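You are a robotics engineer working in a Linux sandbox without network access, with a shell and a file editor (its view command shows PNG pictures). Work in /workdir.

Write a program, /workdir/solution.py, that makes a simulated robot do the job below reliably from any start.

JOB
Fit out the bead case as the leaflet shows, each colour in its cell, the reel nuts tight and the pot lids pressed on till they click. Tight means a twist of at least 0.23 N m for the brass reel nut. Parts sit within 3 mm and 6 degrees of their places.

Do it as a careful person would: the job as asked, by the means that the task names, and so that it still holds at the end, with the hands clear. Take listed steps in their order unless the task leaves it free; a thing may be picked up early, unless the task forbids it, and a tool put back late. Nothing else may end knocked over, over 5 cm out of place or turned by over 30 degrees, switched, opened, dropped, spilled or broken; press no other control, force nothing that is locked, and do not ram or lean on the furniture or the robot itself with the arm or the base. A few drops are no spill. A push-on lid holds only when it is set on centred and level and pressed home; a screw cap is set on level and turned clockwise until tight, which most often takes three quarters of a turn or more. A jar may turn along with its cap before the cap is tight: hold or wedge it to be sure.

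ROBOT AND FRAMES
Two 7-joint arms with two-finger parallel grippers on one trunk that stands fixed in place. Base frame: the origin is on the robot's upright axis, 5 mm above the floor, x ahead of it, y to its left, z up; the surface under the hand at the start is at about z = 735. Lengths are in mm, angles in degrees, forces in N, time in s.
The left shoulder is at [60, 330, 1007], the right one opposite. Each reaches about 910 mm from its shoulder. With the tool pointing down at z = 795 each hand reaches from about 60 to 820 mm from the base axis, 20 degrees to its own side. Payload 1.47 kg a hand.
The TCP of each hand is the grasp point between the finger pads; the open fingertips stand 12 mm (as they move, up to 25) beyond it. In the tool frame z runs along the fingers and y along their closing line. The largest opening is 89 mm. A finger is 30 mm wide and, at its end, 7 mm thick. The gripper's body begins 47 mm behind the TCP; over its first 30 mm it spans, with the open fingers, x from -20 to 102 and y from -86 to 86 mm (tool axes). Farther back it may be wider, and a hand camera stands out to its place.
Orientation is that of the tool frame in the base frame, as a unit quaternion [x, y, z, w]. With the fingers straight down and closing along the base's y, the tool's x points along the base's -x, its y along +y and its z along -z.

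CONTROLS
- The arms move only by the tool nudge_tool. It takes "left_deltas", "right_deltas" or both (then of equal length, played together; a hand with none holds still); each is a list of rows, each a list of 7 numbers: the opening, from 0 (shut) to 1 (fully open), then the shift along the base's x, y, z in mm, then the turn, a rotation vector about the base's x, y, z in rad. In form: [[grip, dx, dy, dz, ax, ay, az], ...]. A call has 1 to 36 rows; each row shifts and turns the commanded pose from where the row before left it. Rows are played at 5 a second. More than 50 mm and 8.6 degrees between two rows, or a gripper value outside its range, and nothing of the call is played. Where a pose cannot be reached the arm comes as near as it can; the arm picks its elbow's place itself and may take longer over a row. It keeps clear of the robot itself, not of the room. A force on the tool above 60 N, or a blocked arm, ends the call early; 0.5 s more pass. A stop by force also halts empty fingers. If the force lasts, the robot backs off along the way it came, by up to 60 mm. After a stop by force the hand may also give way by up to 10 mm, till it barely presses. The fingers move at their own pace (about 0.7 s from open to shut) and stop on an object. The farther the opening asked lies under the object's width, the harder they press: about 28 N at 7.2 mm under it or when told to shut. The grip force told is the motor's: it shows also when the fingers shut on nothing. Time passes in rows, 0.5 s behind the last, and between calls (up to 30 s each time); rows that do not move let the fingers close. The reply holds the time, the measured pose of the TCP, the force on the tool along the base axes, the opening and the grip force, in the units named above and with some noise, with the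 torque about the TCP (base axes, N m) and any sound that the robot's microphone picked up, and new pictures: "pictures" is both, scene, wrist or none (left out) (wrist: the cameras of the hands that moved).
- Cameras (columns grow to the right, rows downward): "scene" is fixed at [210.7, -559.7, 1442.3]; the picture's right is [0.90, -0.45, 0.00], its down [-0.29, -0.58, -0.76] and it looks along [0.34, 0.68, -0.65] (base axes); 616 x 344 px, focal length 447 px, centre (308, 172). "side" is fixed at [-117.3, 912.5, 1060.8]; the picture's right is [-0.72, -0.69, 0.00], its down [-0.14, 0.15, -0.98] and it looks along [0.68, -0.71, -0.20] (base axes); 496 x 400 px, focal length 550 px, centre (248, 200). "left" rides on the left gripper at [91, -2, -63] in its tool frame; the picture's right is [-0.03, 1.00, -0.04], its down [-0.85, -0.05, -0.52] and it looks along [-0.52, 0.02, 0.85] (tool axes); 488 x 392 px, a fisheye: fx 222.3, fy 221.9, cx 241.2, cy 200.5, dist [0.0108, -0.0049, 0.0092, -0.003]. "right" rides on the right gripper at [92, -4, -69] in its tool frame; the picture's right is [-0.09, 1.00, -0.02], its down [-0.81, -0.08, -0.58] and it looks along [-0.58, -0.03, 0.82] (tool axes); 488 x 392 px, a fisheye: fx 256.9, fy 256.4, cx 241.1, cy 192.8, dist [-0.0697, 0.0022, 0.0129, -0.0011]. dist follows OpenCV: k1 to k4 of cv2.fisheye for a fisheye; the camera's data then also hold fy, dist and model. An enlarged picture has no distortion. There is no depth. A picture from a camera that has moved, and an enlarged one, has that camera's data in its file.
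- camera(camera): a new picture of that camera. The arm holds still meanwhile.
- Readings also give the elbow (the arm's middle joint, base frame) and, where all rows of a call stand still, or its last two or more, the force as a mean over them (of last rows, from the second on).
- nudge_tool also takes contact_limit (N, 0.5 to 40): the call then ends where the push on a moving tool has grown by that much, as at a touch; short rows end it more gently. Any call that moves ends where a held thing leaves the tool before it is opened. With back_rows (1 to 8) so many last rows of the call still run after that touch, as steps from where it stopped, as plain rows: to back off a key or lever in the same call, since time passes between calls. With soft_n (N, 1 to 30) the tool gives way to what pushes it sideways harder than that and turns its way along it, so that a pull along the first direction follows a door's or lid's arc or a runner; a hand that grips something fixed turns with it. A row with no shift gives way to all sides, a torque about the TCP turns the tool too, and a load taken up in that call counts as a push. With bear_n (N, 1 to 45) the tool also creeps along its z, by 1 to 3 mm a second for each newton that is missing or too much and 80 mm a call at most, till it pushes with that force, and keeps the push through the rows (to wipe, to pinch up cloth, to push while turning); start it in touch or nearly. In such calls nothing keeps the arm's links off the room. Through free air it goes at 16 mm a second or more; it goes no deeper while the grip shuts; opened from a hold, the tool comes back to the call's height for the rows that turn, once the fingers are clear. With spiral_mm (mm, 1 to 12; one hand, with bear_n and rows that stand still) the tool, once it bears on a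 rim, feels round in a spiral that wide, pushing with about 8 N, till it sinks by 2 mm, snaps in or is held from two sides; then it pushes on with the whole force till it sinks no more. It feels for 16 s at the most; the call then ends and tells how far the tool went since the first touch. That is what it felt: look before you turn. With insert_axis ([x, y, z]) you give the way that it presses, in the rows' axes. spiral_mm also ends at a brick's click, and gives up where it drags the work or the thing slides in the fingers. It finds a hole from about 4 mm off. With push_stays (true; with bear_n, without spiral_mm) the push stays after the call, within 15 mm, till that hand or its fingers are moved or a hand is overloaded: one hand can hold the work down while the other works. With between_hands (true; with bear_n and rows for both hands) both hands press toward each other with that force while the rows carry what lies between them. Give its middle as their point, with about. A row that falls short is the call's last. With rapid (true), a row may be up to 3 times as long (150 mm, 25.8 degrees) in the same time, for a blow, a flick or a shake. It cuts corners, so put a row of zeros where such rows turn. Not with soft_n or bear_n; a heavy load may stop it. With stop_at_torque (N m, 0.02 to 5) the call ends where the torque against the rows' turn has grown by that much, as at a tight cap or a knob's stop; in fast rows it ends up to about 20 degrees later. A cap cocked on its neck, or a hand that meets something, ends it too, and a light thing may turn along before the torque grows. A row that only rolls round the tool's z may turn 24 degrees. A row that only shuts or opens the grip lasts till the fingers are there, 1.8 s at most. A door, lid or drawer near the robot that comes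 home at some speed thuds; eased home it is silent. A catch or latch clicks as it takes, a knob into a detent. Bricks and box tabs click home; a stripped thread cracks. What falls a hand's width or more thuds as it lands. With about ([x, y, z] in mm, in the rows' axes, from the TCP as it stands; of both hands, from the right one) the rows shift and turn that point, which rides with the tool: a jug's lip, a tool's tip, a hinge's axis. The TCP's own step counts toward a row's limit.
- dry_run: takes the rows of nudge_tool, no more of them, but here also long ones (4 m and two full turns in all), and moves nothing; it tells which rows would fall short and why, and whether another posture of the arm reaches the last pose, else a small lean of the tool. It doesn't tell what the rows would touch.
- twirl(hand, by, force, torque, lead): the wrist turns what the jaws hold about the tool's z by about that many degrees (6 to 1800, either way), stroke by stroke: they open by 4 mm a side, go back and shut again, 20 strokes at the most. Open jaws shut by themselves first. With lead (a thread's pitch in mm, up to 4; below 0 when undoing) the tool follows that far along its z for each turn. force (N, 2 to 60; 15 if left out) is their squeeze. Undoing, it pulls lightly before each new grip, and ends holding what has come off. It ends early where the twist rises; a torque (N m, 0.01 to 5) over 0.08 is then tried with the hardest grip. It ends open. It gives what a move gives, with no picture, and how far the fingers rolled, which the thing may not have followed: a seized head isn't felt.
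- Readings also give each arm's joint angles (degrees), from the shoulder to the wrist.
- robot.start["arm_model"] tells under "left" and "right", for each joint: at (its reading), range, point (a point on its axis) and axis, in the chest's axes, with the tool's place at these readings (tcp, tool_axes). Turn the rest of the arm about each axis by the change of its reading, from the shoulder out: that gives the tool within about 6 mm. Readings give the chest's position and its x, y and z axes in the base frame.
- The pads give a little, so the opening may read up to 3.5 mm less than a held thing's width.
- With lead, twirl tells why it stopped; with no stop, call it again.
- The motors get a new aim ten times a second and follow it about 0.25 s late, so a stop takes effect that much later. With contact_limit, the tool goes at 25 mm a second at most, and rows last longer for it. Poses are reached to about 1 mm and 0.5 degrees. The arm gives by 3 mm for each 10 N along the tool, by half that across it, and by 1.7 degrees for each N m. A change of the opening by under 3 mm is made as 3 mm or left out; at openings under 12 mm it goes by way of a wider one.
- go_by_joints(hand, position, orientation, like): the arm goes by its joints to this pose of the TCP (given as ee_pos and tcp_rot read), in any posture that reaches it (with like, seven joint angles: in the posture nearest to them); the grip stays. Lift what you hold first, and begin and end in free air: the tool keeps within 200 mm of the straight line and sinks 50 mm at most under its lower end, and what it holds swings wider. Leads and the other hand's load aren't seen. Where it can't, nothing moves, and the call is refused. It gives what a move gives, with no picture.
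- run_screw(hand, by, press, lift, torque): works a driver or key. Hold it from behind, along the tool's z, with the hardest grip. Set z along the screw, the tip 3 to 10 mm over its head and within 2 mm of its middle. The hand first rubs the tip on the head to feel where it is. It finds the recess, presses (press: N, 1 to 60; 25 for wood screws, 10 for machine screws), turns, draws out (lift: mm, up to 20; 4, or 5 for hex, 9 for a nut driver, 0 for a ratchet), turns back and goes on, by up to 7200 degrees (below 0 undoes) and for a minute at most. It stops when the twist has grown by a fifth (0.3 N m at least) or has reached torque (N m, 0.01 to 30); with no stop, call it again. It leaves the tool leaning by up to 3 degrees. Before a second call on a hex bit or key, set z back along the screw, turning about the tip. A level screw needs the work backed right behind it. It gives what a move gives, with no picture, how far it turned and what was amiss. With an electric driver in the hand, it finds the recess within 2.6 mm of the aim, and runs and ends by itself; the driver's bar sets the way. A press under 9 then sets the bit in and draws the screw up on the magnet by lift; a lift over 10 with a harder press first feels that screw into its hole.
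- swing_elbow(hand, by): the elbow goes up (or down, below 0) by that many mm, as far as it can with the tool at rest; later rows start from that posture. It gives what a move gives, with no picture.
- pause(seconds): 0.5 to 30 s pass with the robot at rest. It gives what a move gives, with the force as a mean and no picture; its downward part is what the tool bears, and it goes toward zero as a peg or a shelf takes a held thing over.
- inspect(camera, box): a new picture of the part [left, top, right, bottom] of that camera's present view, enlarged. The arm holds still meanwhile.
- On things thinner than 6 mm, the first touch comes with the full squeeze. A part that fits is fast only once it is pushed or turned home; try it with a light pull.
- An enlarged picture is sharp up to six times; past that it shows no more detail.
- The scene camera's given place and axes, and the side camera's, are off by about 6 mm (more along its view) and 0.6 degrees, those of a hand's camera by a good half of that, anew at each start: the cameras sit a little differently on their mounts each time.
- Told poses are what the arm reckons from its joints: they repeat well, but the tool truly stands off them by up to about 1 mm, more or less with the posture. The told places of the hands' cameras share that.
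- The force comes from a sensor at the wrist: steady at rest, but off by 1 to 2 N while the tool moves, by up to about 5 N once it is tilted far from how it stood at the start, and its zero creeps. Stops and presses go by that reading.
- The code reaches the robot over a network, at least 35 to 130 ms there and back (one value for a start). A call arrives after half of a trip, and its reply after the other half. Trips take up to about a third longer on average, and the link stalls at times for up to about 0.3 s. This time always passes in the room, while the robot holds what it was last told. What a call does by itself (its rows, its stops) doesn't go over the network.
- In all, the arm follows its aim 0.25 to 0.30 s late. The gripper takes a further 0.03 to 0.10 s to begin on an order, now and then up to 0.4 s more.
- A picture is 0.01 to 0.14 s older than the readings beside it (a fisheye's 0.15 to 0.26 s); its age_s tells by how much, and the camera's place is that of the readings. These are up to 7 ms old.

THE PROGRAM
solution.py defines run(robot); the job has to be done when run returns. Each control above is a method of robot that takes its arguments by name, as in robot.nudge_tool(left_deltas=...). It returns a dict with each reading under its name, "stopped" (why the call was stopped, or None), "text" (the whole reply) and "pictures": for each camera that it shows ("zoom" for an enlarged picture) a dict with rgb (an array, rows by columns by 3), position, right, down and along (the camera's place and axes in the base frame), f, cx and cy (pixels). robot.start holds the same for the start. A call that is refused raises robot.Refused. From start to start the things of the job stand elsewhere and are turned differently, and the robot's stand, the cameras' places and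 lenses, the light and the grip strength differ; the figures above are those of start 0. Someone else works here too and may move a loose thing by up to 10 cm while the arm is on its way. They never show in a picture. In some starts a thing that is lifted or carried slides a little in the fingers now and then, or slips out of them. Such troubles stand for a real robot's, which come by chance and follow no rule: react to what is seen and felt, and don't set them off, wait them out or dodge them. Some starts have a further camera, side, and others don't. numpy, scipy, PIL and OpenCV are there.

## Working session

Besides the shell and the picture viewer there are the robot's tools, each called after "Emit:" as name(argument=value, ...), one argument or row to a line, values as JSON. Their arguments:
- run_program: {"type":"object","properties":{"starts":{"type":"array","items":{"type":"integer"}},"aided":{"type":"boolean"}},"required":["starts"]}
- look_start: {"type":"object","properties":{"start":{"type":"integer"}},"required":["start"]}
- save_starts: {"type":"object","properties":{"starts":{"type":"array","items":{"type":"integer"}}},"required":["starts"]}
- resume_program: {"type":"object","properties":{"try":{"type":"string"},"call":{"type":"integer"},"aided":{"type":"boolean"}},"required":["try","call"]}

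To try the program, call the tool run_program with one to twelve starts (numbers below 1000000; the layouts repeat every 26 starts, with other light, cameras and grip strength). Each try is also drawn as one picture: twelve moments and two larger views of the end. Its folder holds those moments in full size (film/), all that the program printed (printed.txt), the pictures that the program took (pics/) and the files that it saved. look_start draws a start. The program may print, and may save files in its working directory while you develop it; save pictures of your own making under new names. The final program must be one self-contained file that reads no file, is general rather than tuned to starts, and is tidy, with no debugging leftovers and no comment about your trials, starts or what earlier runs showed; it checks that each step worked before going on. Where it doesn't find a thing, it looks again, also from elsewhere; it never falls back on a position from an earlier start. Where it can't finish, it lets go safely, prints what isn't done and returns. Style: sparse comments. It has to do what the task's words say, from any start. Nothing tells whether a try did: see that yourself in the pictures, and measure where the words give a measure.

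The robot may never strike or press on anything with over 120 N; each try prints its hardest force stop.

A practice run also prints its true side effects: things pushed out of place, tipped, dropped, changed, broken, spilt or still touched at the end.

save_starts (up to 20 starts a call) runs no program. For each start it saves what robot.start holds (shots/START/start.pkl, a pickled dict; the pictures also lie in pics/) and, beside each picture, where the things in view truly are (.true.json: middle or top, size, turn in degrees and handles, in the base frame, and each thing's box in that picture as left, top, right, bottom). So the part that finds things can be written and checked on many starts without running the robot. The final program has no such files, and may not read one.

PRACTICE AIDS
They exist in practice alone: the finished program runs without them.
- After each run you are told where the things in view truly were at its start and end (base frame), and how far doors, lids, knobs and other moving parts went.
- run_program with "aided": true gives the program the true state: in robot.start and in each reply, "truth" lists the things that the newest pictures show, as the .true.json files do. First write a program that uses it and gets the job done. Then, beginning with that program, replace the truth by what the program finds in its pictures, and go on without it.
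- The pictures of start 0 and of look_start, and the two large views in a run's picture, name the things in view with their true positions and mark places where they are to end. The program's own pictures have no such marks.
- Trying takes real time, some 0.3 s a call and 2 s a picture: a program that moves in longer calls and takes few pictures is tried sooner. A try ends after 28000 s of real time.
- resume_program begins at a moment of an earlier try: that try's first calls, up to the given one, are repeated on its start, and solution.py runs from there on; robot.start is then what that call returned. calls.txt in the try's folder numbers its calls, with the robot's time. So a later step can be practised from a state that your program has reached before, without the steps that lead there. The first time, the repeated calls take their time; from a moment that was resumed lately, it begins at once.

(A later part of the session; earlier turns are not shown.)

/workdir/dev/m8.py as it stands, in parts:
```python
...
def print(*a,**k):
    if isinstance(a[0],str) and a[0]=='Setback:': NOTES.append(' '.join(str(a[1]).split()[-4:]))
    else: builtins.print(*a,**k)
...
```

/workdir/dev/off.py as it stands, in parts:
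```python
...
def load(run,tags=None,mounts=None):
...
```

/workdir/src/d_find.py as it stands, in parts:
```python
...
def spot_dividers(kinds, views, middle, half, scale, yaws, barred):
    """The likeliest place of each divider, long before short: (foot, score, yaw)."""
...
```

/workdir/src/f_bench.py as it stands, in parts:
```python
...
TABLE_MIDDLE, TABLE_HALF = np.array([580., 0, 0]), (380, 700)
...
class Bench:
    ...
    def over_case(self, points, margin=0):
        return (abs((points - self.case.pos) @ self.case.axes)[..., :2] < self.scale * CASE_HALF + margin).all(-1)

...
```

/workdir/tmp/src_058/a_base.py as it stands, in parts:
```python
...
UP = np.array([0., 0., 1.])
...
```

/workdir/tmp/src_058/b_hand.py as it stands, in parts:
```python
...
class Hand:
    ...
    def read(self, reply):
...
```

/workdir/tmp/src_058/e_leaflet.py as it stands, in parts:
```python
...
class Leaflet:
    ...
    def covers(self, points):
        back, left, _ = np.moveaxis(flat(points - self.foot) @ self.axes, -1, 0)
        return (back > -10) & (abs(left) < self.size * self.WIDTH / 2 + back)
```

```bash
cd /workdir && grep -n "HUE_RANGE\|hue_gap\|spot_dividers" src/*.py; cat src/f_bench.py
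```

```text
src/d_find.py:29:def hue_gap(colours, hue):
src/d_find.py:100:def spot_dividers(kinds, views, middle, half, scale, yaws, barred):
src/d_find.py:129:    like = birch(image, 19) if hue is None else ramp(hue_gap(image, hue) - hue_range, 6, -6) * ramp(hsv(image)[1], 0.25, 0.4)
src/f_bench.py:7:HUE_RANGE = {'reel': 45, 'nut': 22, 'pot': 16}
src/f_bench.py:172:            spots = spot_dividers(kinds, views, middle + 3 * UP, TABLE_HALF, self.scale, range(0, 180, 2),
src/f_bench.py:187:            for foot, score, yaw in spot_dividers([kind], views, middle, half, self.scale, range(0, 180, 2), barred):
src/f_bench.py:192:                    if hue is None or hue_gap(colour, hue) < HUE_RANGE[kind]:
src/f_bench.py:196:            for foot, score, yaw, colour in spot_lying(size, hue, HUE_RANGE.get(kind), views, middle, half, barred):
src/g_plan.py:55:                          min(hue_gap(part.colour, step.hue), 40) for part in parts] for step in steps])


COUNT = {'long divider': 1, 'short divider': 3, 'reel': 2, 'nut': 2, 'pot': 6, 'lid': 6}
ENOUGH = {'case': 0.3, 'long divider': 0.4, 'short divider': 0.4, 'reel': 0.33, 'nut': 0.25, 'pot': 0.19, 'lid': 0.4}
SURE = {'long divider': 0.45, 'short divider': 0.6, 'reel': 0.43, 'nut': 0.4, 'pot': 0.19, 'lid': 0.55}
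SPOTS = {'reel': 8, 'nut': 10, 'pot': 18, 'lid': 12}
HUE_RANGE = {'reel': 45, 'nut': 22, 'pot': 16}
NEAR, MIDDLING, FAR = (5, 3, 1.5, 1), (8, 5, 3, 1.5, 1), (16, 12, 8, 5, 3, 1.5, 1)
TABLE_MIDDLE, TABLE_HALF = np.array([580., 0, 0]), (380, 700)


def likely_offsets(views):
    """Rows of joint offsets, each as large as is likely: small, and such that the tool stays within a millimetre."""
    levers = np.hstack([np.radians(np.cross(view.linkage[1], view.tool[0] - view.linkage[0])[:6]) for view in views])
    return np.linalg.inv(np.linalg.cholesky(np.eye(6) / 0.2 ** 2 + levers @ levers.T / len(views) / 0.8 ** 2))


class Bench:
    """What is known of the things on the table."""

    def __init__(self, views):
        rim, score, yaw = spot_case(views, TABLE_MIDDLE + 775 * UP, TABLE_HALF)
        if score < 0.5:
            raise Lost('the case is not to be seen')
        self.case, self.scale = Part('case', rim - RIM * UP, yaw), 1.02
        self.leaflet, self.loose, self.fitted = None, [], []
        self.level, self.clutter, self.strange = self.case.pos[2], np.zeros((0, 3)), np.zeros((0, 3))

    def in_case(self, point):
        return self.case.pos + self.scale * np.asarray(point) @ self.case.axes.T

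    def over_case(self, points, margin=0):
        return (abs((points - self.case.pos) @ self.case.axes)[..., :2] < self.scale * CASE_HALF + margin).all(-1)

    def top(self, part):
        return part.pos + self.scale * part.size[2] * part.axes[:, 2]

    def outline(self, part):
        if part.round:
            points = RADIUS[part.kind] * circle(32)
        elif part.kind != 'case':
            points = corners(np.linspace(-0.5, 0.5, 31), [-0.5, 0.5], [0]) * part.size
        else:
            square = circle(120) / abs(circle(120)).max(1)[:, None]
            points = np.vstack([square * [*CASE_HALF, 0], square * [*CASE_HALF - WALL, 0],
                                np.c_[CELLS[::4], [POST_TIP - RIM] * 2]])
        return self.top(part) + self.scale * points @ part.axes.T

    def beside(self, part, points, margin=12):
        """Which points are clear of the part and of its shadow."""
        apart = cKDTree(flat(self.outline(part))).query(flat(points))[0] > margin
        return apart & (abs(flat(points - part.pos) @ part.axes)[:, :2] > 0.4 * part.size[:2]).any(1)

    def refine(self, part, views, leeway, reaches=(3, 1.5, 1)):
        """Moves part to where the views show it, given its leeway along and about its own axes; False if not seen."""
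        top, axes = self.top(part), part.axes

        def place(x):
            turned = self.scale * axes @ spin(x[3:])
            return top + axes @ x[:3] - part.size[2] * turned[:, 2], turned
        x, part.share = fit(views, part.edges, place, np.maximum(leeway, 1e-3), reaches, part.roughness())
        if part.share >= ENOUGH[part.kind]:
            part.pos, part.axes = place(x)[0], axes @ spin(x[3:])
        return part.share >= ENOUGH[part.kind]

    def calibrate(self, all_views, hands, levels=None):
        """Fits the case, its scale, the cameras' seats and the joints' offsets; levels are the table's heights as felt."""
        views = [view for view in all_views if seen(view, self.outline(self.case)).mean() > 0.3]
        pos, axes, scale = self.case.pos, self.case.axes, self.scale
        likely = [likely_offsets([view for view in all_views if view.hand is hand]) for hand in hands]
        free = 1e-3 if levels else 1
        if levels:
            pos[2] = np.mean(levels)

        def errors(x):
            return [(hand.mount + change[:6], hand.offsets + change[6:] @ ways)
                    for hand, change, ways in zip(hands, x[5:].reshape(2, -1), likely)]

        def place(x, views=views):
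            known = errors(x)
            for view in views:
                k = hands.index(view.hand)
                view.correct(*known[k])
                view.pos[2] += pos[2] - levels[k] if levels else 0
            return pos + x[:3], rz(x[3]) @ axes * (scale + x[4])

        def fitted(case, seats):
            first = np.r_[case, np.outer(seats, np.eye(12)[2]).ravel()]
            x, share = fit(views, case_edges, lambda x: place(first + x),
                           [10, 10, 10 * free, 3, 0.05] + ([3, 3, 5, 0.5, 0.5, 0.5] + [free] * 6) * 2,
                           (4, 3, 2, 1, 1) if levels else (20, 16, 12, 10, 8, 6, 5, 4, 3, 2, 1))
            return share, list(first + x)
        if levels:
            share, x = fitted([0] * 5, [0, 0])
        else:
            best = max(fitted(case, [0, 0]) for case in corners([0], [0], [-8, 8], [0], [-0.03, 0.02, 0.07]))
            share, x = max(best, *(fitted(best[1][:5], seats) for seats in corners([-8, 8], [-8, 8])))
        if share < 0.45:
            raise Lost('the pictures of the case do not agree')
        x = np.array(x)
        self.case.pos, self.case.axes, self.scale = place(x, all_views)[0], rz(x[3]) @ axes, scale + x[4]
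        self.level = self.case.pos[2]
        around = self.in_case(np.vstack([radius * circle(40) for radius in (150, 170, 190)]))
        for hand, (hand.mount, hand.offsets) in zip(hands, errors(x)):
            table = np.vstack([v.sample(v.project(around))[seen(v, around)] for v in views if v.hand is hand])
            table = table[table.min(1) > 0.6 * np.percentile(table.min(1), 80)]
            hand.tint = np.median(table / table.mean(1)[:, None], axis=0)
        if self.post_score(views, -1) > self.post_score(views, 1):
            self.case.axes = rz(180) @ self.case.axes

    def post_score(self, views, end):
        threads, score = self.in_case(corners([end * CELLS[0, 0]], CELLS[::4, 1], range(42, 54, 2))), 0
        for view in views:
            aside = np.cross(UP, threads - view.pos)
            middle, left, right = (view.sample(view.project(threads + k * aside / norm(aside, axis=1)[:, None]))[:, 2]
                                   for k in (0, -6, 6))
            score += (np.maximum(middle - np.maximum(left, right), 0) * seen(view, threads)).sum()
        return score

    def find_case(self, views):
        """Follows the case, which may have been dragged a little or moved altogether."""
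        last, last_yaw = self.case.pos, bearing(self.case.axes[:, 0])

        def fitted(pos, yaw, leeway, reaches):
            case = Part('case', [*pos[:2], self.level], yaw)
            self.refine(case, views, [leeway, leeway, 0.5, 0, 0, leeway / 2], reaches)
            return case

        def merit(case):
            return case.share - min(norm(case.pos - last) / 60, 0.2)
        best = max(fitted(last, last_yaw, 2, NEAR), fitted(last, last_yaw, 6, FAR), key=merit)
        if best.share < 0.36 or len(views) > 2:
            rim, _, yaw = spot_case(views, self.top(self.case), 280)
            best = max(best, fitted(rim, last_yaw + wrap(yaw - last_yaw, 180), 10, FAR), key=merit)
        best = max(best, *(fitted(best.pos + best.axes @ out, bearing(best.axes[:, 0]), 2, NEAR)
                           for out in self.scale * WALL * circle(4)), key=merit)
        if best.share < ENOUGH['case']:
            raise Lost('the case is not where it was')
        self.case = best

    def showing(self, part, views):
        return [view for view in views if seen(view, self.outline(part)).mean() > (0.99 if part.round else 0.5)
                and not self.leaflet.hides(self.top(part), view.pos)]

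    def sightings(self, kind, views, count):
        """Round parts of this kind that the views show upright on the table, the surest first."""
        found = []
        for foot, score, colour in spot_round(kind, views, TABLE_MIDDLE + self.level * UP, TABLE_HALF, self.scale, SPOTS[kind]):
            part = Part(kind, foot, 0, colour)
            clear = self.showing(part, views)
            if score < 0.5 or not clear or self.over_case(foot):
                continue
            if self.refine(part, clear, [3, 3, 0.3, 0, 0, 0], (3, 2, 1.5)) or (kind == 'pot' and score > 0.8):
                found.append((score * self.belongs(part, clear), part))
        return [part for score, part in sorted(found, key=lambda f: -f[0] - f[1].share / 2) if score > 0.5][:count]

    def belongs(self, part, views):
        """How likely a thing that is shaped like this part is one of the set."""
        if part.kind == 'pot':
            return ramp(graininess((part.pos + self.top(part)) / 2, views), 0.008, 0.018)
        if part.kind != 'nut' or self.over_case(part.pos):
            return 1
        within_pot = any(other.kind == 'pot' and norm(other.pos - part.pos) < RADIUS['pot'] for other in self.loose)
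        return 0 if within_pot else on_own_table(part.pos, views)

    def take_stock(self, views):
        middle = TABLE_MIDDLE + self.level * UP
        wanted = {kind: count - sum(part.kind == kind for part in self.fitted) for kind, count in COUNT.items()}
        self.loose = [part for kind in RADIUS if wanted[kind] for part in self.sightings(kind, views, wanted[kind])]
        kinds = [kind for kind in HALF_LENGTH for _ in range(wanted[kind])]
        if kinds:
            spots = spot_dividers(kinds, views, middle + 3 * UP, TABLE_HALF, self.scale, range(0, 180, 2),
                                  lambda points: self.leaflet.covers(points) | self.over_case(points))
            for kind, (foot, score, yaw) in zip(kinds, spots):
                part = Part(kind, foot, yaw)
                if score > 0.5 and self.refine(part, self.showing(part, views), [3, 2, 3, 0, 0, 1], (3, 2, 1.5, 1)):
                    self.loose.append(part)
        self.clutter = spot_clutter(views, middle, TABLE_HALF)

    def doubt(self, unseen):
        """Strikes from the stock what only from afar looks like an upright part on the table."""
        self.loose = [part for part in self.loose if part.kind != unseen.kind or norm(flat(part.pos - unseen.pos)) > 10]

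    def guesses(self, kind, hue, views, middle, half, barred):
        """Spots where such a part seems to rest on the level of middle: (score, the ways that it may lie there)."""
        if kind in HALF_LENGTH:
            for foot, score, yaw in spot_dividers([kind], views, middle, half, self.scale, range(0, 180, 2), barred):
                yield score, [Part(kind, foot, yaw).tilted([0, pitch, 0]) for pitch in (-8, 0, 8)]
        else:
            for shape in (Part, Fallen)[:1 + (kind == 'lid')]:
                for foot, score, colour in spot_round(kind, views, middle, half, self.scale, SPOTS[kind] - 4, shape is Fallen):
                    if hue is None or hue_gap(colour, hue) < HUE_RANGE[kind]:
                        yield score, [shape(kind, foot, 0, colour).tilted(tilt) for tilt in [0 * UP, *40 * circle(8)]]
        if kind != 'lid':
            size, hue = self.scale * Fallen(kind, middle).size, BRASS_HUE if kind == 'nut' else hue
            for foot, score, yaw, colour in spot_lying(size, hue, HUE_RANGE.get(kind), views, middle, half, barred):
                yield score, [Fallen(kind, foot, yaw + turn, colour) for turn in range(0, 180, 20 if kind in ROLLING else 180)]

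    def strays(self, kind, hue, views, middle, half):
        """Where a missing part may lie, on the table or on other things and on any face; the likeliest first."""
        others = [part for part in self.loose + self.contents() if part.kind == kind or {kind, part.kind} <= {*HALF_LENGTH}]
        known = cKDTree(flat(np.vstack([0 * UP, *(part.pos if part.round else self.outline(part) for part in others)])))
        found = []

        def barred(points):
            return self.leaflet.covers(points) | (known.query(flat(points))[0] < RADIUS.get(kind, 5))
        for rise in self.scale * np.array([0, FLOOR, 20, RIM, FLOOR + HEIGHT['pot']]):
            for score, ways in self.guesses(kind, hue, views, flat(middle) + (self.level + rise) * UP, half, barred):
                foot = ways[0].pos
                clear = sorted(self.showing(ways[0], views), key=lambda view: norm(view.pos - foot))[:4]
                if score > 0.35 and clear and not (kind in RADIUS and barred(foot)) and self.belongs(ways[0], clear) > 0.5:
                    found += [(score / 2 + part.share, part) for part in ways if self.refine(part, clear, part.leeway(), MIDDLING)]
        parts = [part for _, part in sorted(found, key=lambda f: -f[0]) if part.pos[2] > self.level - 4]
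        return [part for i, part in enumerate(parts) if all(norm(flat(part.pos - other.pos)) > 25 for other in parts[:i])]

    def variation(self, part, views):
        view = max(views, key=lambda view: (view.pos - part.pos) @ part.axes[:, 0])
        colours = view.sample(view.project(part.pos + self.scale * part.marks() @ part.axes.T))
        return norm(colours.std(0)) / (colours.mean() + 1)

    def note_strange(self, points):
        """Keeps those points as obstacles that stand high and belong to nothing known."""
        points = points[(points[:, 2] > self.level + 25) & ~self.leaflet.covers(points) & ~self.over_case(points, 15)]
        known = cKDTree(np.vstack([self.outline(part) for part in [self.case, *self.loose]])[:, :2])
        points = points[known.query(points[:, :2])[0] > 30]
        self.strange = points[cKDTree(points).query(points, 4)[0][:, -1] < 15]

    def remove(self, part):
        self.loose.remove(part)
        self.clutter = self.clutter[self.beside(part, self.clutter, 8 + 0.4 * part.size[2] if part.round else 12)]

    def settle(self, part):
        part.seat = (part.pos - self.case.pos) @ self.case.axes / self.scale, self.case.axes.T @ part.axes
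        self.fitted.append(part)

    def contents(self):
        for part in self.fitted:
            part.pos, part.axes = self.in_case(part.seat[0]), self.case.axes @ part.seat[1]
        return self.fitted

    def fitted_at(self, kind, pos):
        return min((part for part in self.contents() if part.kind == kind), key=lambda part: norm(part.pos - pos))

    def obstacles(self, but=None):
        parts = [part for part in [self.case, *self.loose, *self.contents()] if part is not but]
        return np.vstack([self.leaflet.points() - 15 * self.leaflet.axes[:, 0], *map(self.outline, parts)])

    def free_places(self, part):
        """Where part could stand on the table, the roomiest first: (part there, its distance from all else)."""
        ground = level(np.array([520., 0, self.level]), (240, 500), 10)
        taken = cKDTree(flat(np.vstack([self.clutter, self.obstacles(part)])))
        room = taken.query(flat(ground))[0] * ~self.over_case(ground) * ~self.leaflet.covers(ground)
        places = [moved(part, ground[at], yaw) for at, gap in peaks(room, 150, 3) if gap > 30
                  for yaw in range(0, 180, 180 if part.kind in RADIUS else 20)]
        places = [(there, taken.query(flat(self.outline(there)))[0].min()) for there in places]
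        return sorted((place for place in places if place[1] > 14), key=lambda place: -place[1])
```

```bash
cd /workdir && cat src/h_job.py
```

```text
ENTRY = {'long divider': RIM, 'short divider': RIM, 'reel': POST_TIP, 'nut': POST_TIP + 8,
         'pot': FLOOR + HEIGHT['pot'] - 20, 'lid': FLOOR + HEIGHT['pot']}
HOVER, TRAVEL, CARRY = 100, 175, 88
SEATED, TIGHT, AMPLE = 0.14, 0.23, 0.3
VANTAGES = [0, 0, 0], [30, 50, -20], [-30, -50, -20]
MEETING = np.array([430., 0, 1010])
SEARCH = np.vstack([0 * UP, circle(6), 1.9 * circle(10)])


class Job:
    def __init__(self, robot):
        self.robot, self.hands = robot, [Hand(robot, 'left'), Hand(robot, 'right')]
        self.bench = self.planner = self.steps = None
        self.surveys = 0

    def travel(self, hand, pos, axes):
        """Takes hand over everything to a pose, or as near over it as it reaches."""
        for other in self.hands:
            if other is not hand:
                self.park(other)
        floor = self.bench.level + (CARRY - hand.axes[2] @ hand.hold[0] if hand.load else TRAVEL) if self.bench else 0
        if norm(flat(pos - hand.pos)) < 50:
            floor = min(floor, max(pos[2], hand.pos[2]))
        via = [hand.within_reach(np.array([*p[:2], floor]), a) for p, a in (hand.aim, (pos, axes)) if p[2] < floor - 5]
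        hand.go(*hand.within_reach(pos, axes), via=via)

    def rise(self, hand):
        if hand.pos[2] < 1000:
            hand.shift(hand.within_reach(np.array([*hand.pos[:2], 1000]), hand.axes)[0] - hand.pos, 40)

    def park(self, hand):
        if not hand.parked:
            self.rise(hand)
            hand.park()

    def look_over_table(self):
        """Pictures of the whole table, from other places each time."""
        views, elsewhere = [], VANTAGES[self.surveys % len(VANTAGES)]
        self.surveys += 1
        for hand in self.hands:
            for x, y, lean in ((340, 480, 16), (340, 290, 16), (340, 100, 16), (560, 100, 28), (560, 290, 28), (560, 480, 28)):
                self.travel(hand, np.array([x, y * hand.side, 1100.]) + elsewhere, tool(0, lean))
                for aside in (-20, 20):
                    rays = np.c_[np.tan(np.radians([[8, aside], [-42, aside], [-17, aside - 25], [-17, aside + 25]])), [1] * 4]
                    views.append(hand.look(hand.pos + (hand.lens_pos + 300 * rays) @ hand.axes.T))
        return views

    def look_at(self, hand, part, margin):
        rim = self.bench.outline(part)
        return hand.look(np.vstack([points + margin * out for out in circle(8)
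                                    for points in (rim, rim + part.pos - self.bench.top(part))]))

    def circle_case(self, hand):
        views, case = [], self.bench.case
        for height, twists in ((290, (-120, 0, 120)), (180, (120, 0, -120))):
            for twist in twists:
                self.travel(hand, case.pos + height * UP, tool(bearing(case.pos - hand.shoulder) + twist))
                views.append(self.look_at(hand, case, 25))
        return views

    def feel_level(self, hand):
        """The table's height by a touch of the shut fingers on a bare spot near the case."""
        bench = self.bench
        probe = Part('nut', bench.case.pos)
        places = self.planner.resting_places(hand, probe, 0, hand)
        if not places:
            raise Lost('there is no bare spot on the table')
        _, there, heading = min(places, key=lambda place: place[0] + norm(place[1].pos - probe.pos) / 10)
        hand.jaw = 0
        self.travel(hand, there.pos + (fingertip(0) + 14) * UP, tool(heading))
        hand.feel(hand.pos - 25 * UP, 0.8, 2)
        height = hand.pos[2] - fingertip(0)
        hand.shift(40 * UP, 15)
        if abs(height - bench.level) > 5:
            raise Lost('the table is not where the pictures show it')
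        return height

    def get_bearings(self):
        for hand in self.hands:
            self.park(hand)
        overview = self.look_over_table()
        self.bench = bench = Bench(overview)
        self.planner = Planner(bench, self.hands)
        views = overview + [view for hand in self.hands[::-1] for view in self.circle_case(hand)]
        bench.calibrate(views, self.hands)
        points = triangulate(overview)
        bench.leaflet = Leaflet(overview, points, bench.level)
        if bench.leaflet.colours is None:
            raise Lost('the plan on the leaflet is not to be seen')
        bench.clutter = spot_clutter(overview, TABLE_MIDDLE + bench.level * UP, TABLE_HALF)
        bench.calibrate(views, self.hands, [self.feel_level(hand) for hand in self.hands])
        bench.take_stock(overview)
        bench.note_strange(points)
        self.steps = list_steps(bench.leaflet)

    def grip(self, hand, part, lean, heading, gap=PICK_GAP):
        """Looks at part from two heights and shuts the fingers on it."""
        bench, width = self.bench, self.bench.scale * part.size[1]
        hand.jaw = width + PICK_GAP + 10
        pos, axes = self.planner.grasp(part, heading, lean, hand.side)
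        self.travel(hand, pos + HOVER * UP, axes)
        views = [self.look_at(hand, part, 20)]
        turn = 2 * (not part.round)
        if not bench.refine(part, views, [2, 2, 0.1, 0, 0, turn], (4, 2.5, 1.5, 1)):
            raise Unseen(part)
        hand.jaw = width + gap
        pos, axes = self.planner.grasp(part, heading, lean, hand.side)
        tips = pos + corners([-15, 15], [-width / 2, width / 2], [fingertip(width)]) @ axes.T
        above = (bench.outline(part)[:, 2].max() + 7 - tips[:, 2].min()) * UP
        hand.go(pos + above, axes, via=[(pos + above + 30 * UP, axes)])
        views.append(self.look_at(hand, part, 12))
        if not bench.refine(copy(part), views[1:], [1, 1, 1, 0, 0, turn]) or not bench.refine(part, views, [2, 2, 0.6, 0, 0, turn]):
            raise Unseen(part)
        pos, axes = self.planner.grasp(part, heading, lean, hand.side)
        hand.ease(pos + above - 5 * UP, axes)
        if part.size[2] == THICKNESS:
            hand.feel(pos - (4 + width / 2 * abs(part.axes[2, 1])) * UP, 0.7, 2)
            hand.let_up()
            hand.shift((fingertip(width) - fingertip(hand.opening) + 0.5) * UP, 2)
        elif not hand.lower(pos[2], 2):
            raise Blocked(part)
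        hand.jaws(max(width - 9, 0))
        if hand.opening > width + 3:
            raise Blocked(part)
        if hand.opening < width - 3:
            raise Lost(f'the fingers have missed the {part.kind}')

    def pick(self, hand, part, lean, heading):
        self.grip(hand, part, lean, heading)
        self.bench.remove(part)
        hand.load, hand.load_width, hand.origin = part, hand.opening, [(hand.pos, hand.axes)]
        up = (UP if isinstance(part, Fallen) else part.axes[:, 2]) @ hand.axes
        hand.hold = (part.pos - hand.pos) @ hand.axes * [1, 0, 1], tool(0, np.degrees(np.arctan2(up[0], -up[2]))).T
        self.lift(hand)

    def lift(self, hand):
        """Lifts the load clear; if something heavy comes along, it is put back and let go."""
        start = hand.pos
        hand.play([(3 * UP, STILL[1])] * 2 + [STILL] * 2)
        if hand.force[2] < -2.2:
            hand.shift(start - hand.aim[0], 3)
            part = self.let_go(hand)
            raise Lost(f'the {part.kind} does not come up freely')
        hand.shift(30 * UP, 10)

    def see_load(self, hand, view):
        """Measures how the load sits in the fingers."""
        part, (pos, axes, _) = hand.load, view.tool
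        part.pos, part.axes = pos + axes @ hand.hold[0], axes @ hand.hold[1]
        expected, refine = part.pos, self.bench.refine
        if part.kind in HALF_LENGTH:
            steady = refine(part, [view], [5, 0.5, 0.1, 0, 0, 0], (8, 4, 2, 1)) and norm(part.pos - expected) < 3.2
        else:
            slid = [there for there, leeway in ((copy(part), [6, 0.5, 0.1]), (copy(part), [0.1, 0.5, 6]))
                    if refine(there, [view], leeway + [0, 0, 0], (8, 6, 4, 2, 1))]
            steady = refine(part, [view], [2, 0.5, 0.1, 0, 0, 0]) or slid or part.kind == 'pot'
            part.pos = max([part, *slid], key=lambda there: there.share + 0.15 * (there is part)).pos
        if not steady:
            raise Trouble(f'the {part.kind} has shifted in the fingers')
        hand.hold = (part.pos - pos) @ axes, axes.T @ part.axes

    def holding_at(self, hand, there, heading):
        """The tool's pose that holds its load where there stands."""
        if there.kind in HALF_LENGTH:
            heading += wrap(bearing(there.axes[:, 0]) - heading, 180)
        axes = rz(heading) @ hand.hold[1].T
        return there.pos - axes @ hand.hold[0], axes

    def let_go(self, hand):
        hand.let_up()
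        part, hand.load = hand.load, None
        part.pos, part.axes = hand.pos + hand.axes @ hand.hold[0], hand.axes @ hand.hold[1]
        self.withdraw(hand)
        return part

    def withdraw(self, hand):
        hand.let_up()
        if hand.jaw < hand.opening - 2:
            hand.jaws(max(hand.opening + RELEASE_GAP, 13))
        hand.shift(35 * UP, 9)

    def set_down(self, hand, taker):
        """Stands the load in the open within the taker's reach, or else back where it came from."""
        places = self.planner.resting_places(hand, hand.load, hand.lean(), taker)
        for pos, axes in [self.holding_at(hand, there, heading) for _, there, heading in places] + hand.origin:
            self.travel(hand, pos + CARRY * UP, axes)
            hand.go(pos + 60 * UP, axes)
            if hand.feel(pos + 8 * UP, 5):
                hand.feel(pos - 8 * UP, 1, 2)
                part = self.let_go(hand)
                self.bench.loose.append(moved(part, [*part.pos[:2], self.bench.level], bearing(part.axes[:, 0])))
                return
            hand.shift(30 * UP, 10)
        raise Trouble(f'there is no free place for the {hand.load.kind}')

    def hold_out(self, giver):
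        """Holds a fallen part with its top toward the other hand; gives level axes whose x points that way."""
        fallen, toward = giver.load, rz(-90 * giver.side)
        backward = fallen.round or giver.axes[:, 0] @ fallen.axes[:, 0] < 0
        axes = rz(90 * (fallen.kind in HALF_LENGTH) + 180 * backward) @ giver.hold[1].T
        twist = giver.twist(MEETING, attitude(toward @ axes)[0])
        toward = rz(np.clip(twist, -115, 115) - twist) @ toward
        lying = toward @ spin([0, -90 * fallen.round, 0])
        self.rise(giver)
        giver.go(MEETING - lying @ (self.bench.scale * fallen.size[2] / 2 * UP + axes @ giver.hold[0]), toward @ axes)
        giver.point(lying @ axes[:, 2])
        return toward

    def hand_over(self, giver, taker):
        """Sets a fallen part right: the taker reaches in level, takes it by its top and turns it upright."""
        fallen, scale, toward = giver.load, self.bench.scale, self.hold_out(giver)
        standing = toward @ spin([0, 90, 0]) @ rz(90 * giver.side * (fallen.kind not in ROLLING))
        part, ahead = moved(fallen, 0 * UP), toward[:, 0]
        width, (grip, upright) = scale * part.size[1], self.planner.grasp(part, 0, 0)
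        grip += 3 * (part.kind == 'nut') * UP
        pos, axes = MEETING + standing @ (grip - scale * part.size[2] / 2 * UP), standing @ upright
        taker.jaw = width + 24
        taker.go(pos + 280 * ahead, spin(-90 * toward[:, 1]) @ axes)
        taker.point(-ahead)
        for distance, pace in ((60, 35), (28, 10)):
            taker.play([(STILL[0], turn_between(taker.axes, axes))])
            taker.shift(pos + distance * ahead - taker.pos, pace)
        if not taker.feel(pos) and norm(taker.pos - pos) > 4:
            taker.shift(150 * ahead, 30)
            raise Trouble(f'the {part.kind} is in the way of the other hand')
        taker.jaws(max(width - 9, 0))
        if not width - 2.5 < taker.opening < width + 10:
            taker.jaws(width + 24)
            taker.shift(150 * ahead, 30)
            raise Trouble(f'the other hand has missed the {part.kind}')
        giver.load = None
        giver.jaws(giver.opening + 16)
        giver.shift(-45 * giver.axes[:, 2], 9)
        taker.load, taker.load_width, taker.origin = part, min(taker.opening, width), []
        taker.hold = -grip @ upright, upright.T
        taker.shift(200 * ahead, 35)
        for hand in self.hands:
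            hand.point(-UP)

    def look_with_load(self, hand, there, margin):
        load = moved(hand.load, hand.pos + hand.axes @ hand.hold[0], attitude(hand.axes)[0])
        rim = self.bench.outline(load)
        rim = rim[(rim - hand.pos) @ hand.axes[:, 0] > -30]
        around = self.bench.outline(there)[::3]
        return hand.look(np.vstack([rim + 6 * out for out in circle(8)] + [around + margin * out for out in circle(8)]))

    def line_up(self, hand, step):
        """Brings the load just over its place; gives the tool's pose for having it home."""
        bench, part = self.bench, hand.load
        lean = min(LEANS, key=lambda a: abs(a - hand.lean()))
        for _ in range(3):
            cost, heading = self.planner.ways_in(part, step).get((hand, lean), (np.inf, 0))
            if cost == np.inf:
                raise Trouble(f'the {hand.name} hand can no longer reach the place')
            goal = self.planner.goal(part, step)
            if part.kind == 'nut':
                heading = bearing(goal.pos - hand.shoulder) + 130
            pos, axes = self.holding_at(hand, goal, heading)
            self.travel(hand, pos + (CARRY + 15 - bench.scale * step.seat[2]) * UP, axes)
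            views = [self.look_with_load(hand, goal, 110 if part.kind in RADIUS else 75)]
            self.see_load(hand, views[0])
            bench.find_case(views)
            if norm(self.planner.goal(part, step).pos - goal.pos) < 12:
                break
        pos, axes = self.holding_at(hand, self.aim_for(part, step), heading)
        above = (bench.scale * (ENTRY[part.kind] - step.seat[2]) + 8) * UP
        hand.go(pos + above, axes, via=[(pos + above + 25 * UP, axes)])
        views.append(self.look_with_load(hand, goal, 60))
        self.see_load(hand, views[1])
        if not bench.refine(copy(bench.case), views[1:], [1, 1, 1, 0, 0, 0.3]):
            raise Trouble('the case has moved')
        bench.find_case(views)
        return self.holding_at(hand, self.aim_for(part, step), heading)

    def aim_for(self, part, step):
        goal = self.planner.goal(part, step)
        if part.kind == 'lid':
            goal.pos[:2] = self.bench.fitted_at('pot', goal.pos).pos[:2]
        return goal

    def slot_in(self, hand, step):
        """Starts a divider in its grooves, looking anew after each miss, and wiggles it down."""
        for _ in range(4):
            home, axes = self.line_up(hand, step)
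            rim = home + self.bench.scale * (RIM - FLOOR) * UP
            hand.ease(rim + 2 * UP, axes)
            if hand.enter(rim[2] - 5.5, SEARCH[1:]):
                break
            hand.let_up()
            self.lift(hand)
        else:
            raise Trouble(f'the {step.kind} does not go in')
        for spot in hand.pos + SEARCH[1:7]:
            hand.lower(home[2], 6)
            if hand.pos[2] < home[2] + 9:
                break
            hand.let_up()
            hand.shift(flat(spot - hand.pos) + UP, 2)
        self.bench.case.pos += 0.8 * flat(hand.pos - home)
        step.part, step.hand = self.let_go(hand), hand

    def put_in(self, hand, step):
        """Lowers a round load into its place; where it is held up, it tries the spots round about."""
        kind, scale = step.kind, self.bench.scale
        home, axes = self.line_up(hand, step)
        height = scale * (ENTRY[kind] - step.seat[2]) + 2
        deepest = self.planner.drop(kind, attitude(axes)[1])
        enough = {'reel': height - 14, 'lid': 3}.get(kind, 9)
        if kind == 'nut':
            height = scale * (POST_TIP - step.seat[2]) + 2
            deepest, enough = height - NUT_SINK - 5, height - NUT_SINK + 0.5
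        hand.snapped = False
        for offset in SEARCH * (1 if kind == 'nut' else 1.4):
            hand.ease(home + offset @ rz(attitude(axes)[0]).T + height * UP, axes)
            hand.lower(home[2] + deepest, 3 if kind in ('nut', 'lid') else 6)
            if hand.pos[2] < home[2] + enough:
                break
            hand.let_up()
            height = hand.pos[2] - home[2] + 1
            hand.shift(5 * UP, 5)
        else:
            self.lift(hand)
            raise Trouble(f'the {kind} does not go in')
        if kind == 'nut':
            hand.roll(-270, 23, -THREAD_PITCH)
        step.part, step.hand = self.let_go(hand), hand

    def rest_on(self, hand, point, axes, force):
        """Sets the shut fingers on a point and bears down."""
        pos, hand.jaw = touching(point, axes), 0
        hand.go(pos + 8 * UP, axes, via=[(pos + 25 * UP, axes)])
        hand.ease(pos + 3 * UP, axes)
        if hand.shift(-12 * UP, 1, contact_limit=2):
            raise Trouble('the fingers found nothing to press on')
        hand.bear(force)

    def pressing_axes(self, hand, point, heading):
        return next((axes for axes in [tool(heading)] + [tool(bearing(point - hand.shoulder), lean) for lean in LEANS]
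                     if hand.slack(point + 50 * UP, axes) > 0), tool(heading))

    def press_on(self, hand, point, force):
        self.rest_on(hand, point, self.pressing_axes(hand, point, attitude(hand.axes)[0]), force)
        self.withdraw(hand)

    def drag(self, part):
        """Draws a part into the open under the shut fingertips."""
        top, hand = self.bench.top(part), self.nearest_hand(part)
        axes, by = self.pressing_axes(hand, top, bearing(top - hand.shoulder)), self.planner.way_out(hand, part)
        top[2], hand.jaw = self.bench.outline(part)[:, 2].max(), 0
        self.travel(hand, touching(top, axes) + CARRY * UP, axes)
        if hand.feel(touching(top, axes) + 5 * UP, 5) and not hand.shift((part.pos[2] - top[2] - 6) * UP, 1, contact_limit=2):
            hand.shift(by, 3, bear_n=3)
        self.withdraw(hand)

    def nearest_hand(self, part):
        return max(self.hands, key=lambda hand: hand.slack(part.pos, tool(0)))

    def off_seat(self, step, least_share=0):
        """Looks at a part that has been let go in its place; gives how far it is from sitting right."""
        bench, hand, part = self.bench, step.hand, step.part
        goal = self.planner.goal(part, step)
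        heading = bearing(goal.pos - hand.shoulder) if hand.parked else attitude(hand.axes)[0]
        if part.kind in HALF_LENGTH:
            heading = min(bearing(goal.axes[:, 0]) + [-90, 90], key=lambda a: abs(hand.twist(goal.pos, a)))
        hand.jaw = 70
        self.travel(hand, np.array([*goal.pos[:2], bench.level + 125]), tool(heading))
        views = [self.look_at(hand, goal, 60)]
        bench.find_case(views)
        goal = self.planner.goal(part, step)
        leeway = {'reel': [0.5, 0.5, 3, 0, 0, 0], 'nut': [0.3, 0.3, 3, 0, 0, 0], 'pot': [2, 2, 0, 0, 0, 0],
                  'lid': [2, 2, 0.5, 2, 2, 0]}.get(part.kind, [0.3, 0.3, 3, 0, 2, 0])
        tries = [moved(goal, goal.pos + rise * UP, bearing(goal.axes[:, 0]))
                 for rise in range(0, {'reel': 45, 'nut': 10, 'pot': 1, 'lid': 1}.get(part.kind, 30), 4)]
        tries = [there for there in tries if bench.refine(there, views, leeway) and there.share >= least_share]
        if not tries:
            raise Lost(f'the {part.kind} is not in its place')
        step.part = max(tries, key=lambda there: there.share - norm(there.pos - goal.pos) / 100)
        return norm(bench.outline(step.part) - bench.outline(goal), axis=1).max()

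    def make_fast(self, step):
        """Sees to it that a part sits right, and screws or presses it home."""
        bench, off = self.bench, self.off_seat(step)
        if step.kind == 'nut' and not step.fast:
            self.screw_down(step)
            step.fast, off = True, self.off_seat(step)
        elif step.kind == 'lid' and not step.fast:
            self.press_on(step.hand, bench.top(step.part), 52)
            if not step.hand.snapped:
                raise Misfit('the lid has not clicked')
            step.fast, off = True, self.off_seat(step)
        elif step.kind in HALF_LENGTH and off > 2.2:
            self.press_on(step.hand, bench.top(step.part), 15)
            off = self.off_seat(step)
        if off > {'pot': 2.3, 'lid': 1.6}.get(step.kind, np.inf):
            self.centre(step)
            off = self.off_seat(step)
        if off > 2.8:
            raise Misfit(f'the {step.kind} does not sit in its place')

    def centre(self, step):
        """Shifts a pot, with or without its lid, to the middle of its cell."""
        (cost, heading), (hand, lean) = min(((way, how) for how, way in self.planner.ways_in(step.part, step).items()),
                                            key=lambda pair: pair[0][0] + 5 * pair[1][0].parked)
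        if cost < np.inf:
            self.grip(hand, step.part, lean, heading, RELEASE_GAP + 2)
            pos, axes = hand.pos + flat(self.planner.goal(step.part, step).pos - step.part.pos), hand.axes
            hand.shift(4 * UP, 2)
            hand.ease(pos + 1.5 * UP, axes)
            hand.lower(pos[2], 2)
            self.withdraw(hand)
            step.hand = hand

    def screw_down(self, step):
        """One hand holds the case while the other turns the nut, stroke by stroke, till it is tight."""
        braces = self.planner.braces(step.part)
        if not braces:
            raise Trouble('no hand can hold the case')
        hand, holder, point, axes = braces[min(8 * step.failures, len(braces) - 1)]
        step.hand, outward = hand, bearing(step.part.pos - hand.shoulder)
        self.grip(hand, step.part, 0, outward + 135)
        holder.jaw, pos = 0, touching(point, axes)
        holder.go(pos + 45 * UP, axes, via=[(pos + 80 * UP - 100 * axes[:, 2], axes)])
        try:
            self.rest_on(holder, point, axes, 12)
            holder.keep_pressing()
            self.turn_nut(hand, self.planner.grasp(self.planner.goal(step.part, step), 0, 0)[0][2])
        finally:
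            self.withdraw(hand)
            self.withdraw(holder)
            holder.go(pos + 80 * UP - 100 * axes[:, 2], axes)

    def turn_nut(self, hand, lowest):
        start, axes, width, turned, seated = hand.pos, hand.axes, hand.opening, 0, False
        for _ in range(16):
            hand.shift(-3 * hand.give(), 3)
            if seated and self.tighten(hand):
                return
            stroke = 140 + hand.twist(hand.pos, attitude(hand.axes)[0])
            pace = 23 if hand.pos[2] > lowest + 2 else 14
            seated = not hand.roll(-stroke, pace, -THREAD_PITCH * stroke / 360, stop_at_torque=SEATED)
            stroke = 135 - hand.twist(hand.pos, attitude(hand.axes)[0])
            turned += stroke
            hand.let_up()
            hand.jaws(width + 11)
            hand.aim = hand.pos, hand.axes
            hand.roll(stroke, 23)
            hand.go(np.array([*start[:2], max(start[2] - THREAD_PITCH * turned / 360, lowest) + 0.5]), tool(attitude(axes)[0]))
            hand.jaws(0 if seated else width - 9)
            if abs(hand.opening - width) > 3:
                raise Lost('the nut is not on its post')
        raise Trouble('the nut does not come tight')

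    def tighten(self, hand):
        """Turns on till the twist is ample, with a brisk turn after it if the pads slip first; True if the nut is tight."""
        twists, most = [0, 0], 0
        while len(twists) < 22 and most < AMPLE:
            hand.roll(-2, 3)
            twists.append(hand.torque[2])
            most = max(most, np.mean(twists[-3:]))
        if SEATED < most < AMPLE:
            hand.roll(-119, 24, stop_at_torque=float(max(AMPLE - twists[-1], 0.1)))
        return most > SEATED and max(twists) > TIGHT

    def do_step(self):
        step = self.steps[0]
        for _ in range(3):
            if step.part is None:
                part = self.planner.part_for(self.steps)
                if part is None:
                    raise Lost(f'no {step.kind} for this place is to be seen')
                fallen = isinstance(part, Fallen)
                hand, lean, heading, taker = (self.planner.rescue if fallen else self.planner.plan)(part, step)
                step.tried.append((hand, lean))
                self.pick(hand, part, lean, heading)
                step.taken, step.hand, step.blocked = moved(part, part.pos), hand, []
                if fallen:
                    self.hand_over(hand, taker)
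                    hand, taker = taker, taker if part.kind in RADIUS else None
                if taker:
                    self.set_down(hand, taker)
                elif part.kind in HALF_LENGTH:
                    self.slot_in(hand, step)
                else:
                    self.put_in(hand, step)
        if step.part is None:
            raise Trouble('the part does not get within reach')
        self.make_fast(step)
        self.bench.settle(step.part)
        self.steps.pop(0)

    def free_hands(self):
        for hand in self.hands:
            if hand.axes[2, 2] > -0.5:
                hand.shift(-100 * flat(hand.axes[:, 2]), 25)
                hand.point(-UP)
        for hand in self.hands:
            if hand.load:
                self.set_down(hand, hand)
            elif not hand.parked:
                self.withdraw(hand)
            self.park(hand)

    def study(self, guess):
        """Looks at a stray part from both its ends; gives it as it truly lies, or None if it isn't there."""
        bench, hand, views = self.bench, self.nearest_hand(guess), []
        hand.jaw = 75
        for twist in sorted(np.clip(hand.twist(guess.pos, bearing(guess.axes[:, 0]) + turn), -140, 140) for turn in (0, 180)):
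            self.travel(hand, bench.top(guess) + 120 * UP, tool(bearing(guess.pos - hand.shoulder) + twist))
            views.append(self.look_at(hand, guess, 20))
        if not bench.refine(guess, views, guess.leeway(), MIDDLING):
            return None
        if isinstance(guess, Fallen) and not guess.round:
            turned = copy(guess)
            turned.axes = guess.axes @ rz(180)
            guess = max(guess, turned, key=lambda part: bench.variation(part, views))
            bench.refine(guess, views, guess.leeway(), MIDDLING)
        return guess

    def seek(self, step, views):
        """Looks for a missing part: first in its own place, then wherever it may have fallen."""
        placed, step.part = step.part, step.part or step.taken
        with suppress(Lost):
            if step.part:
                self.off_seat(step, 0 if placed else SURE[step.kind])
                return
        step.part = placed
        area, seat = (TABLE_MIDDLE, TABLE_HALF), self.bench.in_case(step.seat)
        if step.taken and step.failures % 3:
            area = (step.taken.pos + seat) / 2, abs(step.taken.pos - seat)[:2] / 2 + 200
        step.stray = next(filter(None, map(self.study, self.bench.strays(step.kind, step.hue, views, *area)[:3])), None)
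        if step.stray:
            self.bench.loose.append(step.stray)
            step.part, step.fast = None, False

    def recover(self, trouble):
        """Gets ready for another try: frees the hands and looks at what may have changed."""
        self.free_hands()
        if not self.steps:
            return
        bench, step = self.bench, self.steps[0]
        step.failures += 1
        if isinstance(trouble, Blocked):
            step.blocked.append(trouble.part.end)
            if (trouble.part.size[1] > THICKNESS or len(step.blocked) > 2) and not bench.over_case(trouble.part.pos):
                self.drag(trouble.part)
        if isinstance(trouble, Lost):
            views = self.look_over_table()
            bench.find_case(views)
            bench.take_stock(views)
            if isinstance(trouble, Unseen):
                bench.doubt(trouble.part)
            at_hand, needed = (sum(item.kind == step.kind for item in items) for items in (bench.loose, self.steps))
            if self.planner.part_for(self.steps) and (at_hand == needed or step.hue is not None):
                step.part, step.fast = None, False
            else:
                self.seek(step, views)
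        elif isinstance(trouble, Misfit) and not step.fast:
            bench.loose.append(step.part)
            step.part = None

    def persist(self, action, tries):
        trouble = None
        for _ in range(tries):
            try:
                if trouble:
                    self.recover(trouble)
                action()
                return True
            except (Trouble, self.robot.Refused) as error:
                trouble = error
                print('Setback:', error)
        return False

    def work(self):
        if self.steps or self.persist(self.get_bearings, 3):
            while self.steps and self.persist(self.do_step, 10):
                pass
        self.persist(self.free_hands, 2)
        if self.steps is None:
            print('Nothing is done: the case or its leaflet was not found.')
        elif self.steps:
            print('Not done:', ', '.join(step.name for step in self.steps))
        else:
            print('The bead case is fitted out.')


def run(robot):
    Job(robot).work()
```

```bash
cd /workdir && cat tmp/bare.py | head -40; cat > tmp/glare2.py <<'E'
exec(open('/workdir/tmp/bare.py').read())
for f in ('215_0','215_2','206_0'):
    b,V=pickle.load(open(f'/workdir/tmp/gl_{f}.pkl','rb')); mid=TABLE_MIDDLE+b.level*UP
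    for kinds in (['long divider']+3*['short divider'], ['long divider']+3*['short divider']+['long divider']):
        print(f,[(f_[:2].round().tolist(),round(float(s),2),y) for f_,s,y in spot_dividers(kinds,V,mid+3*UP,TABLE_HALF,b.scale,range(0,180,2),lambda p:b.leaflet.covers(p)|b.over_case(p))])
E
python tmp/glare2.py; ls runs* -d | head; cat $(ls -d */058_start215)/printed.txt | head -30;  cat $(ls -d */058_start206)/printed.txt | head
```

```text
import sys; A=sys.argv[1:]; sys.argv=sys.argv[:1]
exec(open('/workdir/tmp/leaf2.py').read())
def prep(run,k=0):
    V=raw(run,slice(36*k,36*k+36)); H=[NH(),NH()]
    for i,v in enumerate(V): v.hand=H[int(12<=i<30)]
    rim,_,yaw=spot_case(V[:24],TABLE_MIDDLE+775*UP,TABLE_HALF); foot=rim-RIM*UP
    around=foot+np.vstack([r*circle(40) for r in (150,170,190)])
    for h in H:
        t=np.vstack([v.sample(v.project(around))[seen(v,around)] for v in V if v.hand is h and seen(v,foot+60*circle(8)).mean()>.3])
        t=t[t.min(1)>0.6*np.percentile(t.min(1),80)]; h.tint=np.median(t/t.mean(1)[:,None],axis=0)
    return V,H,foot
if A:
    V,H,foot=prep(A[0]); print(foot,[h.tint for h in H]); print(np.array([v.palest for v in V[:24]]).astype(int).T)
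    g=level(TABLE_MIDDLE+foot[2]*UP,TABLE_HALF,2.5); im=blend(V[:24],g)
    light,tinge=im.min(2),np.ptp(cv2.blur(im,(5,5)),axis=2)
    m=np.dstack([cv2.morphologyEx(light,cv2.MORPH_GRADIENT,np.ones((3,3)))>.15,light<.55,tinge>.05])*255
    top=np.hstack([np.clip(im*200,0,255)[::-1,::-1],m[::-1,::-1]]).astype(np.uint8)
    w=top.shape[1]//5; low=np.hstack([cv2.resize(V[i].rgb,(w,w),interpolation=cv2.INTER_AREA) for i in (2,5,7,16,19)])
    cv2.imwrite('/workdir/tmp/b.png',np.vstack([top[:,:5*w],low])[...,::-1])
215_0 [([754.0, -3.0], 0.54, 88), ([764.0, -208.0], 0.89, 172), ([760.0, -249.0], 0.84, 172), ([769.0, -168.0], 0.8, 172)]
215_0 [([754.0, -3.0], 0.54, 88), ([764.0, -208.0], 0.89, 172), ([760.0, -249.0], 0.84, 172), ([769.0, -168.0], 0.8, 172), ([224.0, -693.0], 0.0, 14)]
215_2 [([734.0, -204.0], 0.04, 172), ([764.0, -208.0], 0.84, 172), ([760.0, -249.0], 0.77, 172), ([769.0, -168.0], 0.73, 172)]
215_2 [([734.0, -204.0], 0.04, 172), ([760.0, -249.0], 0.77, 172), ([769.0, -168.0], 0.73, 172), ([751.0, -66.0], 0.37, 88), ([754.0, -3.0], 0.37, 88)]
206_0 [([667.0, 20.0], 0.76, 82), ([632.0, -218.0], 0.9, 170), ([626.0, -261.0], 0.89, 170), ([638.0, -174.0], 0.74, 170)]
206_0 [([667.0, 20.0], 0.76, 82), ([632.0, -218.0], 0.9, 170), ([626.0, -261.0], 0.89, 170), ([638.0, -174.0], 0.74, 170), ([682.0, 16.0], 0.04, 82)]
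runs
Setback: there is no bare spot on the table
Setback: there is no bare spot on the table
Setback: no long divider for this place is to be seen
Setback: the long divider is not where it was
Setback: the long divider is not where it was
Setback: the long divider is not where it was
Setback: the long divider has slipped out of the fingers
Setback: the fingers do not get at the long divider
Setback: the fingers do not get at the long divider
Setback: the fingers do not get at the long divider
Setback: the fingers do not get at the long divider
Setback: the short divider has slipped out of the fingers
Setback: the nut has slipped out of the fingers
Setback: the pot has slipped out of the fingers
Setback: the lid has slipped out of the fingers
The bead case is fitted out.
Setback: the short divider has shifted in the fingers
Setback: no reel for this place is to be seen
Setback: the fingers do not get at the reel
The bead case is fitted out.
```

```bash
cd /workdir && cat tmp/bare2.py; cat dev/ed.py; head -30 tmp/leaf2.py; nproc
```

```text
exec(open('/workdir/tmp/bare.py').read())
R=[]
for run in sorted(os.path.basename(d) for p in ('045','046','053','058') for d in glob.glob(f'/workdir/runs/{p}_*')):
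    V,H,foot=prep(run); mid=TABLE_MIDDLE+foot[2]*UP; g=level(mid,TABLE_HALF,2.5); im=blend(V[:24],g)
    old=looks_bare(im)[::2,::2]; c=spot_clutter(V[:24],mid,TABLE_HALF); new=cKDTree(c).query(g[::2,::2])[0]>1
    pic=np.clip(im[::2,::2]*200,0,255); pic[new&~old]*=[1,.6,.6]; pic[old]*=[.7,1,.7]
    R.append(((new&~old).mean(),old.mean(),run,pic[::-1,::-1].astype(np.uint8)))
R.sort(key=lambda r:-r[0]); print([(r[2][-3:],round(float(r[0]),2),round(float(r[1]),2)) for r in R[:14]])
ims=[r[3] for r in R[:8]]
cv2.imwrite('/workdir/tmp/b.png',np.vstack([np.hstack(ims[:4]),np.hstack(ims[4:])])[...,::-1])
def sub(f,a,b):
    import glob
    f=glob.glob(f'/workdir/src/{f}*')[0]; s=open(f).read(); assert s.count(a)==1,(f,a,s.count(a)); open(f,'w').write(s.replace(a,b))
def between(f,a,b,new):
    import glob
    f=glob.glob(f'/workdir/src/{f}*')[0]; s=open(f).read(); i=s.index(a); j=s.index(b,i) if b else len(s); open(f,'w').write(s[:i]+new+s[j:])
exec(open('/workdir/dev/off.py').read())
import json
class NH:
    pos=np.zeros(3); axes=np.eye(3); opening=0; mount=np.zeros(6); offsets=np.zeros(6); tint=None
    def linkage(s): return np.zeros((2,7,3))
def raw(run,sl):
    F=sorted(glob.glob(f'/workdir/runs/{run}/pics/*_zoom.png'),key=lambda f:int(os.path.basename(f).split('_')[0]))[sl]
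    return [View(dict(json.load(open(f[:-3]+'json')),rgb=cv2.imread(f)[...,::-1].copy()),NH()) for f in F]
if __name__=='__main__' and len(sys.argv)>1:
    ims=[]
    for run in sys.argv[1:]:
        V=raw(run,slice(0,24)); rim,_,yaw=spot_case(V,TABLE_MIDDLE+775*UP,TABLE_HALF)
        L=Leaflet(V,triangulate(V),rim[2]-RIM)
        page=L.foot+level(np.array([50.,L.size*L.PLAN_AT,0]),(48,84),0.6)[...,::-1]@L.axes.T
        v=max(V,key=lambda v:seen(v,page[::8,::8]).mean()-norm(v.pos-page.mean((0,1)))/1e4)
        a=v.sample(v.project(page))[::-1,::-1]
        c=raw(run,slice(-1,None))[0].rgb
        im=np.hstack([cv2.resize(a,(230,190)),cv2.resize(c,(190,190),interpolation=cv2.INTER_AREA)]).astype(np.uint8)
        cv2.putText(im,run[-3:],(2,14),0,0.5,(255,0,0),2); ims.append(im)
    while len(ims)%3: ims.append(0*ims[0])
    cv2.imwrite('/workdir/tmp/check.png',np.vstack([np.hstack(ims[i:i+3]) for i in range(0,len(ims),3)])[...,::-1])
2
```

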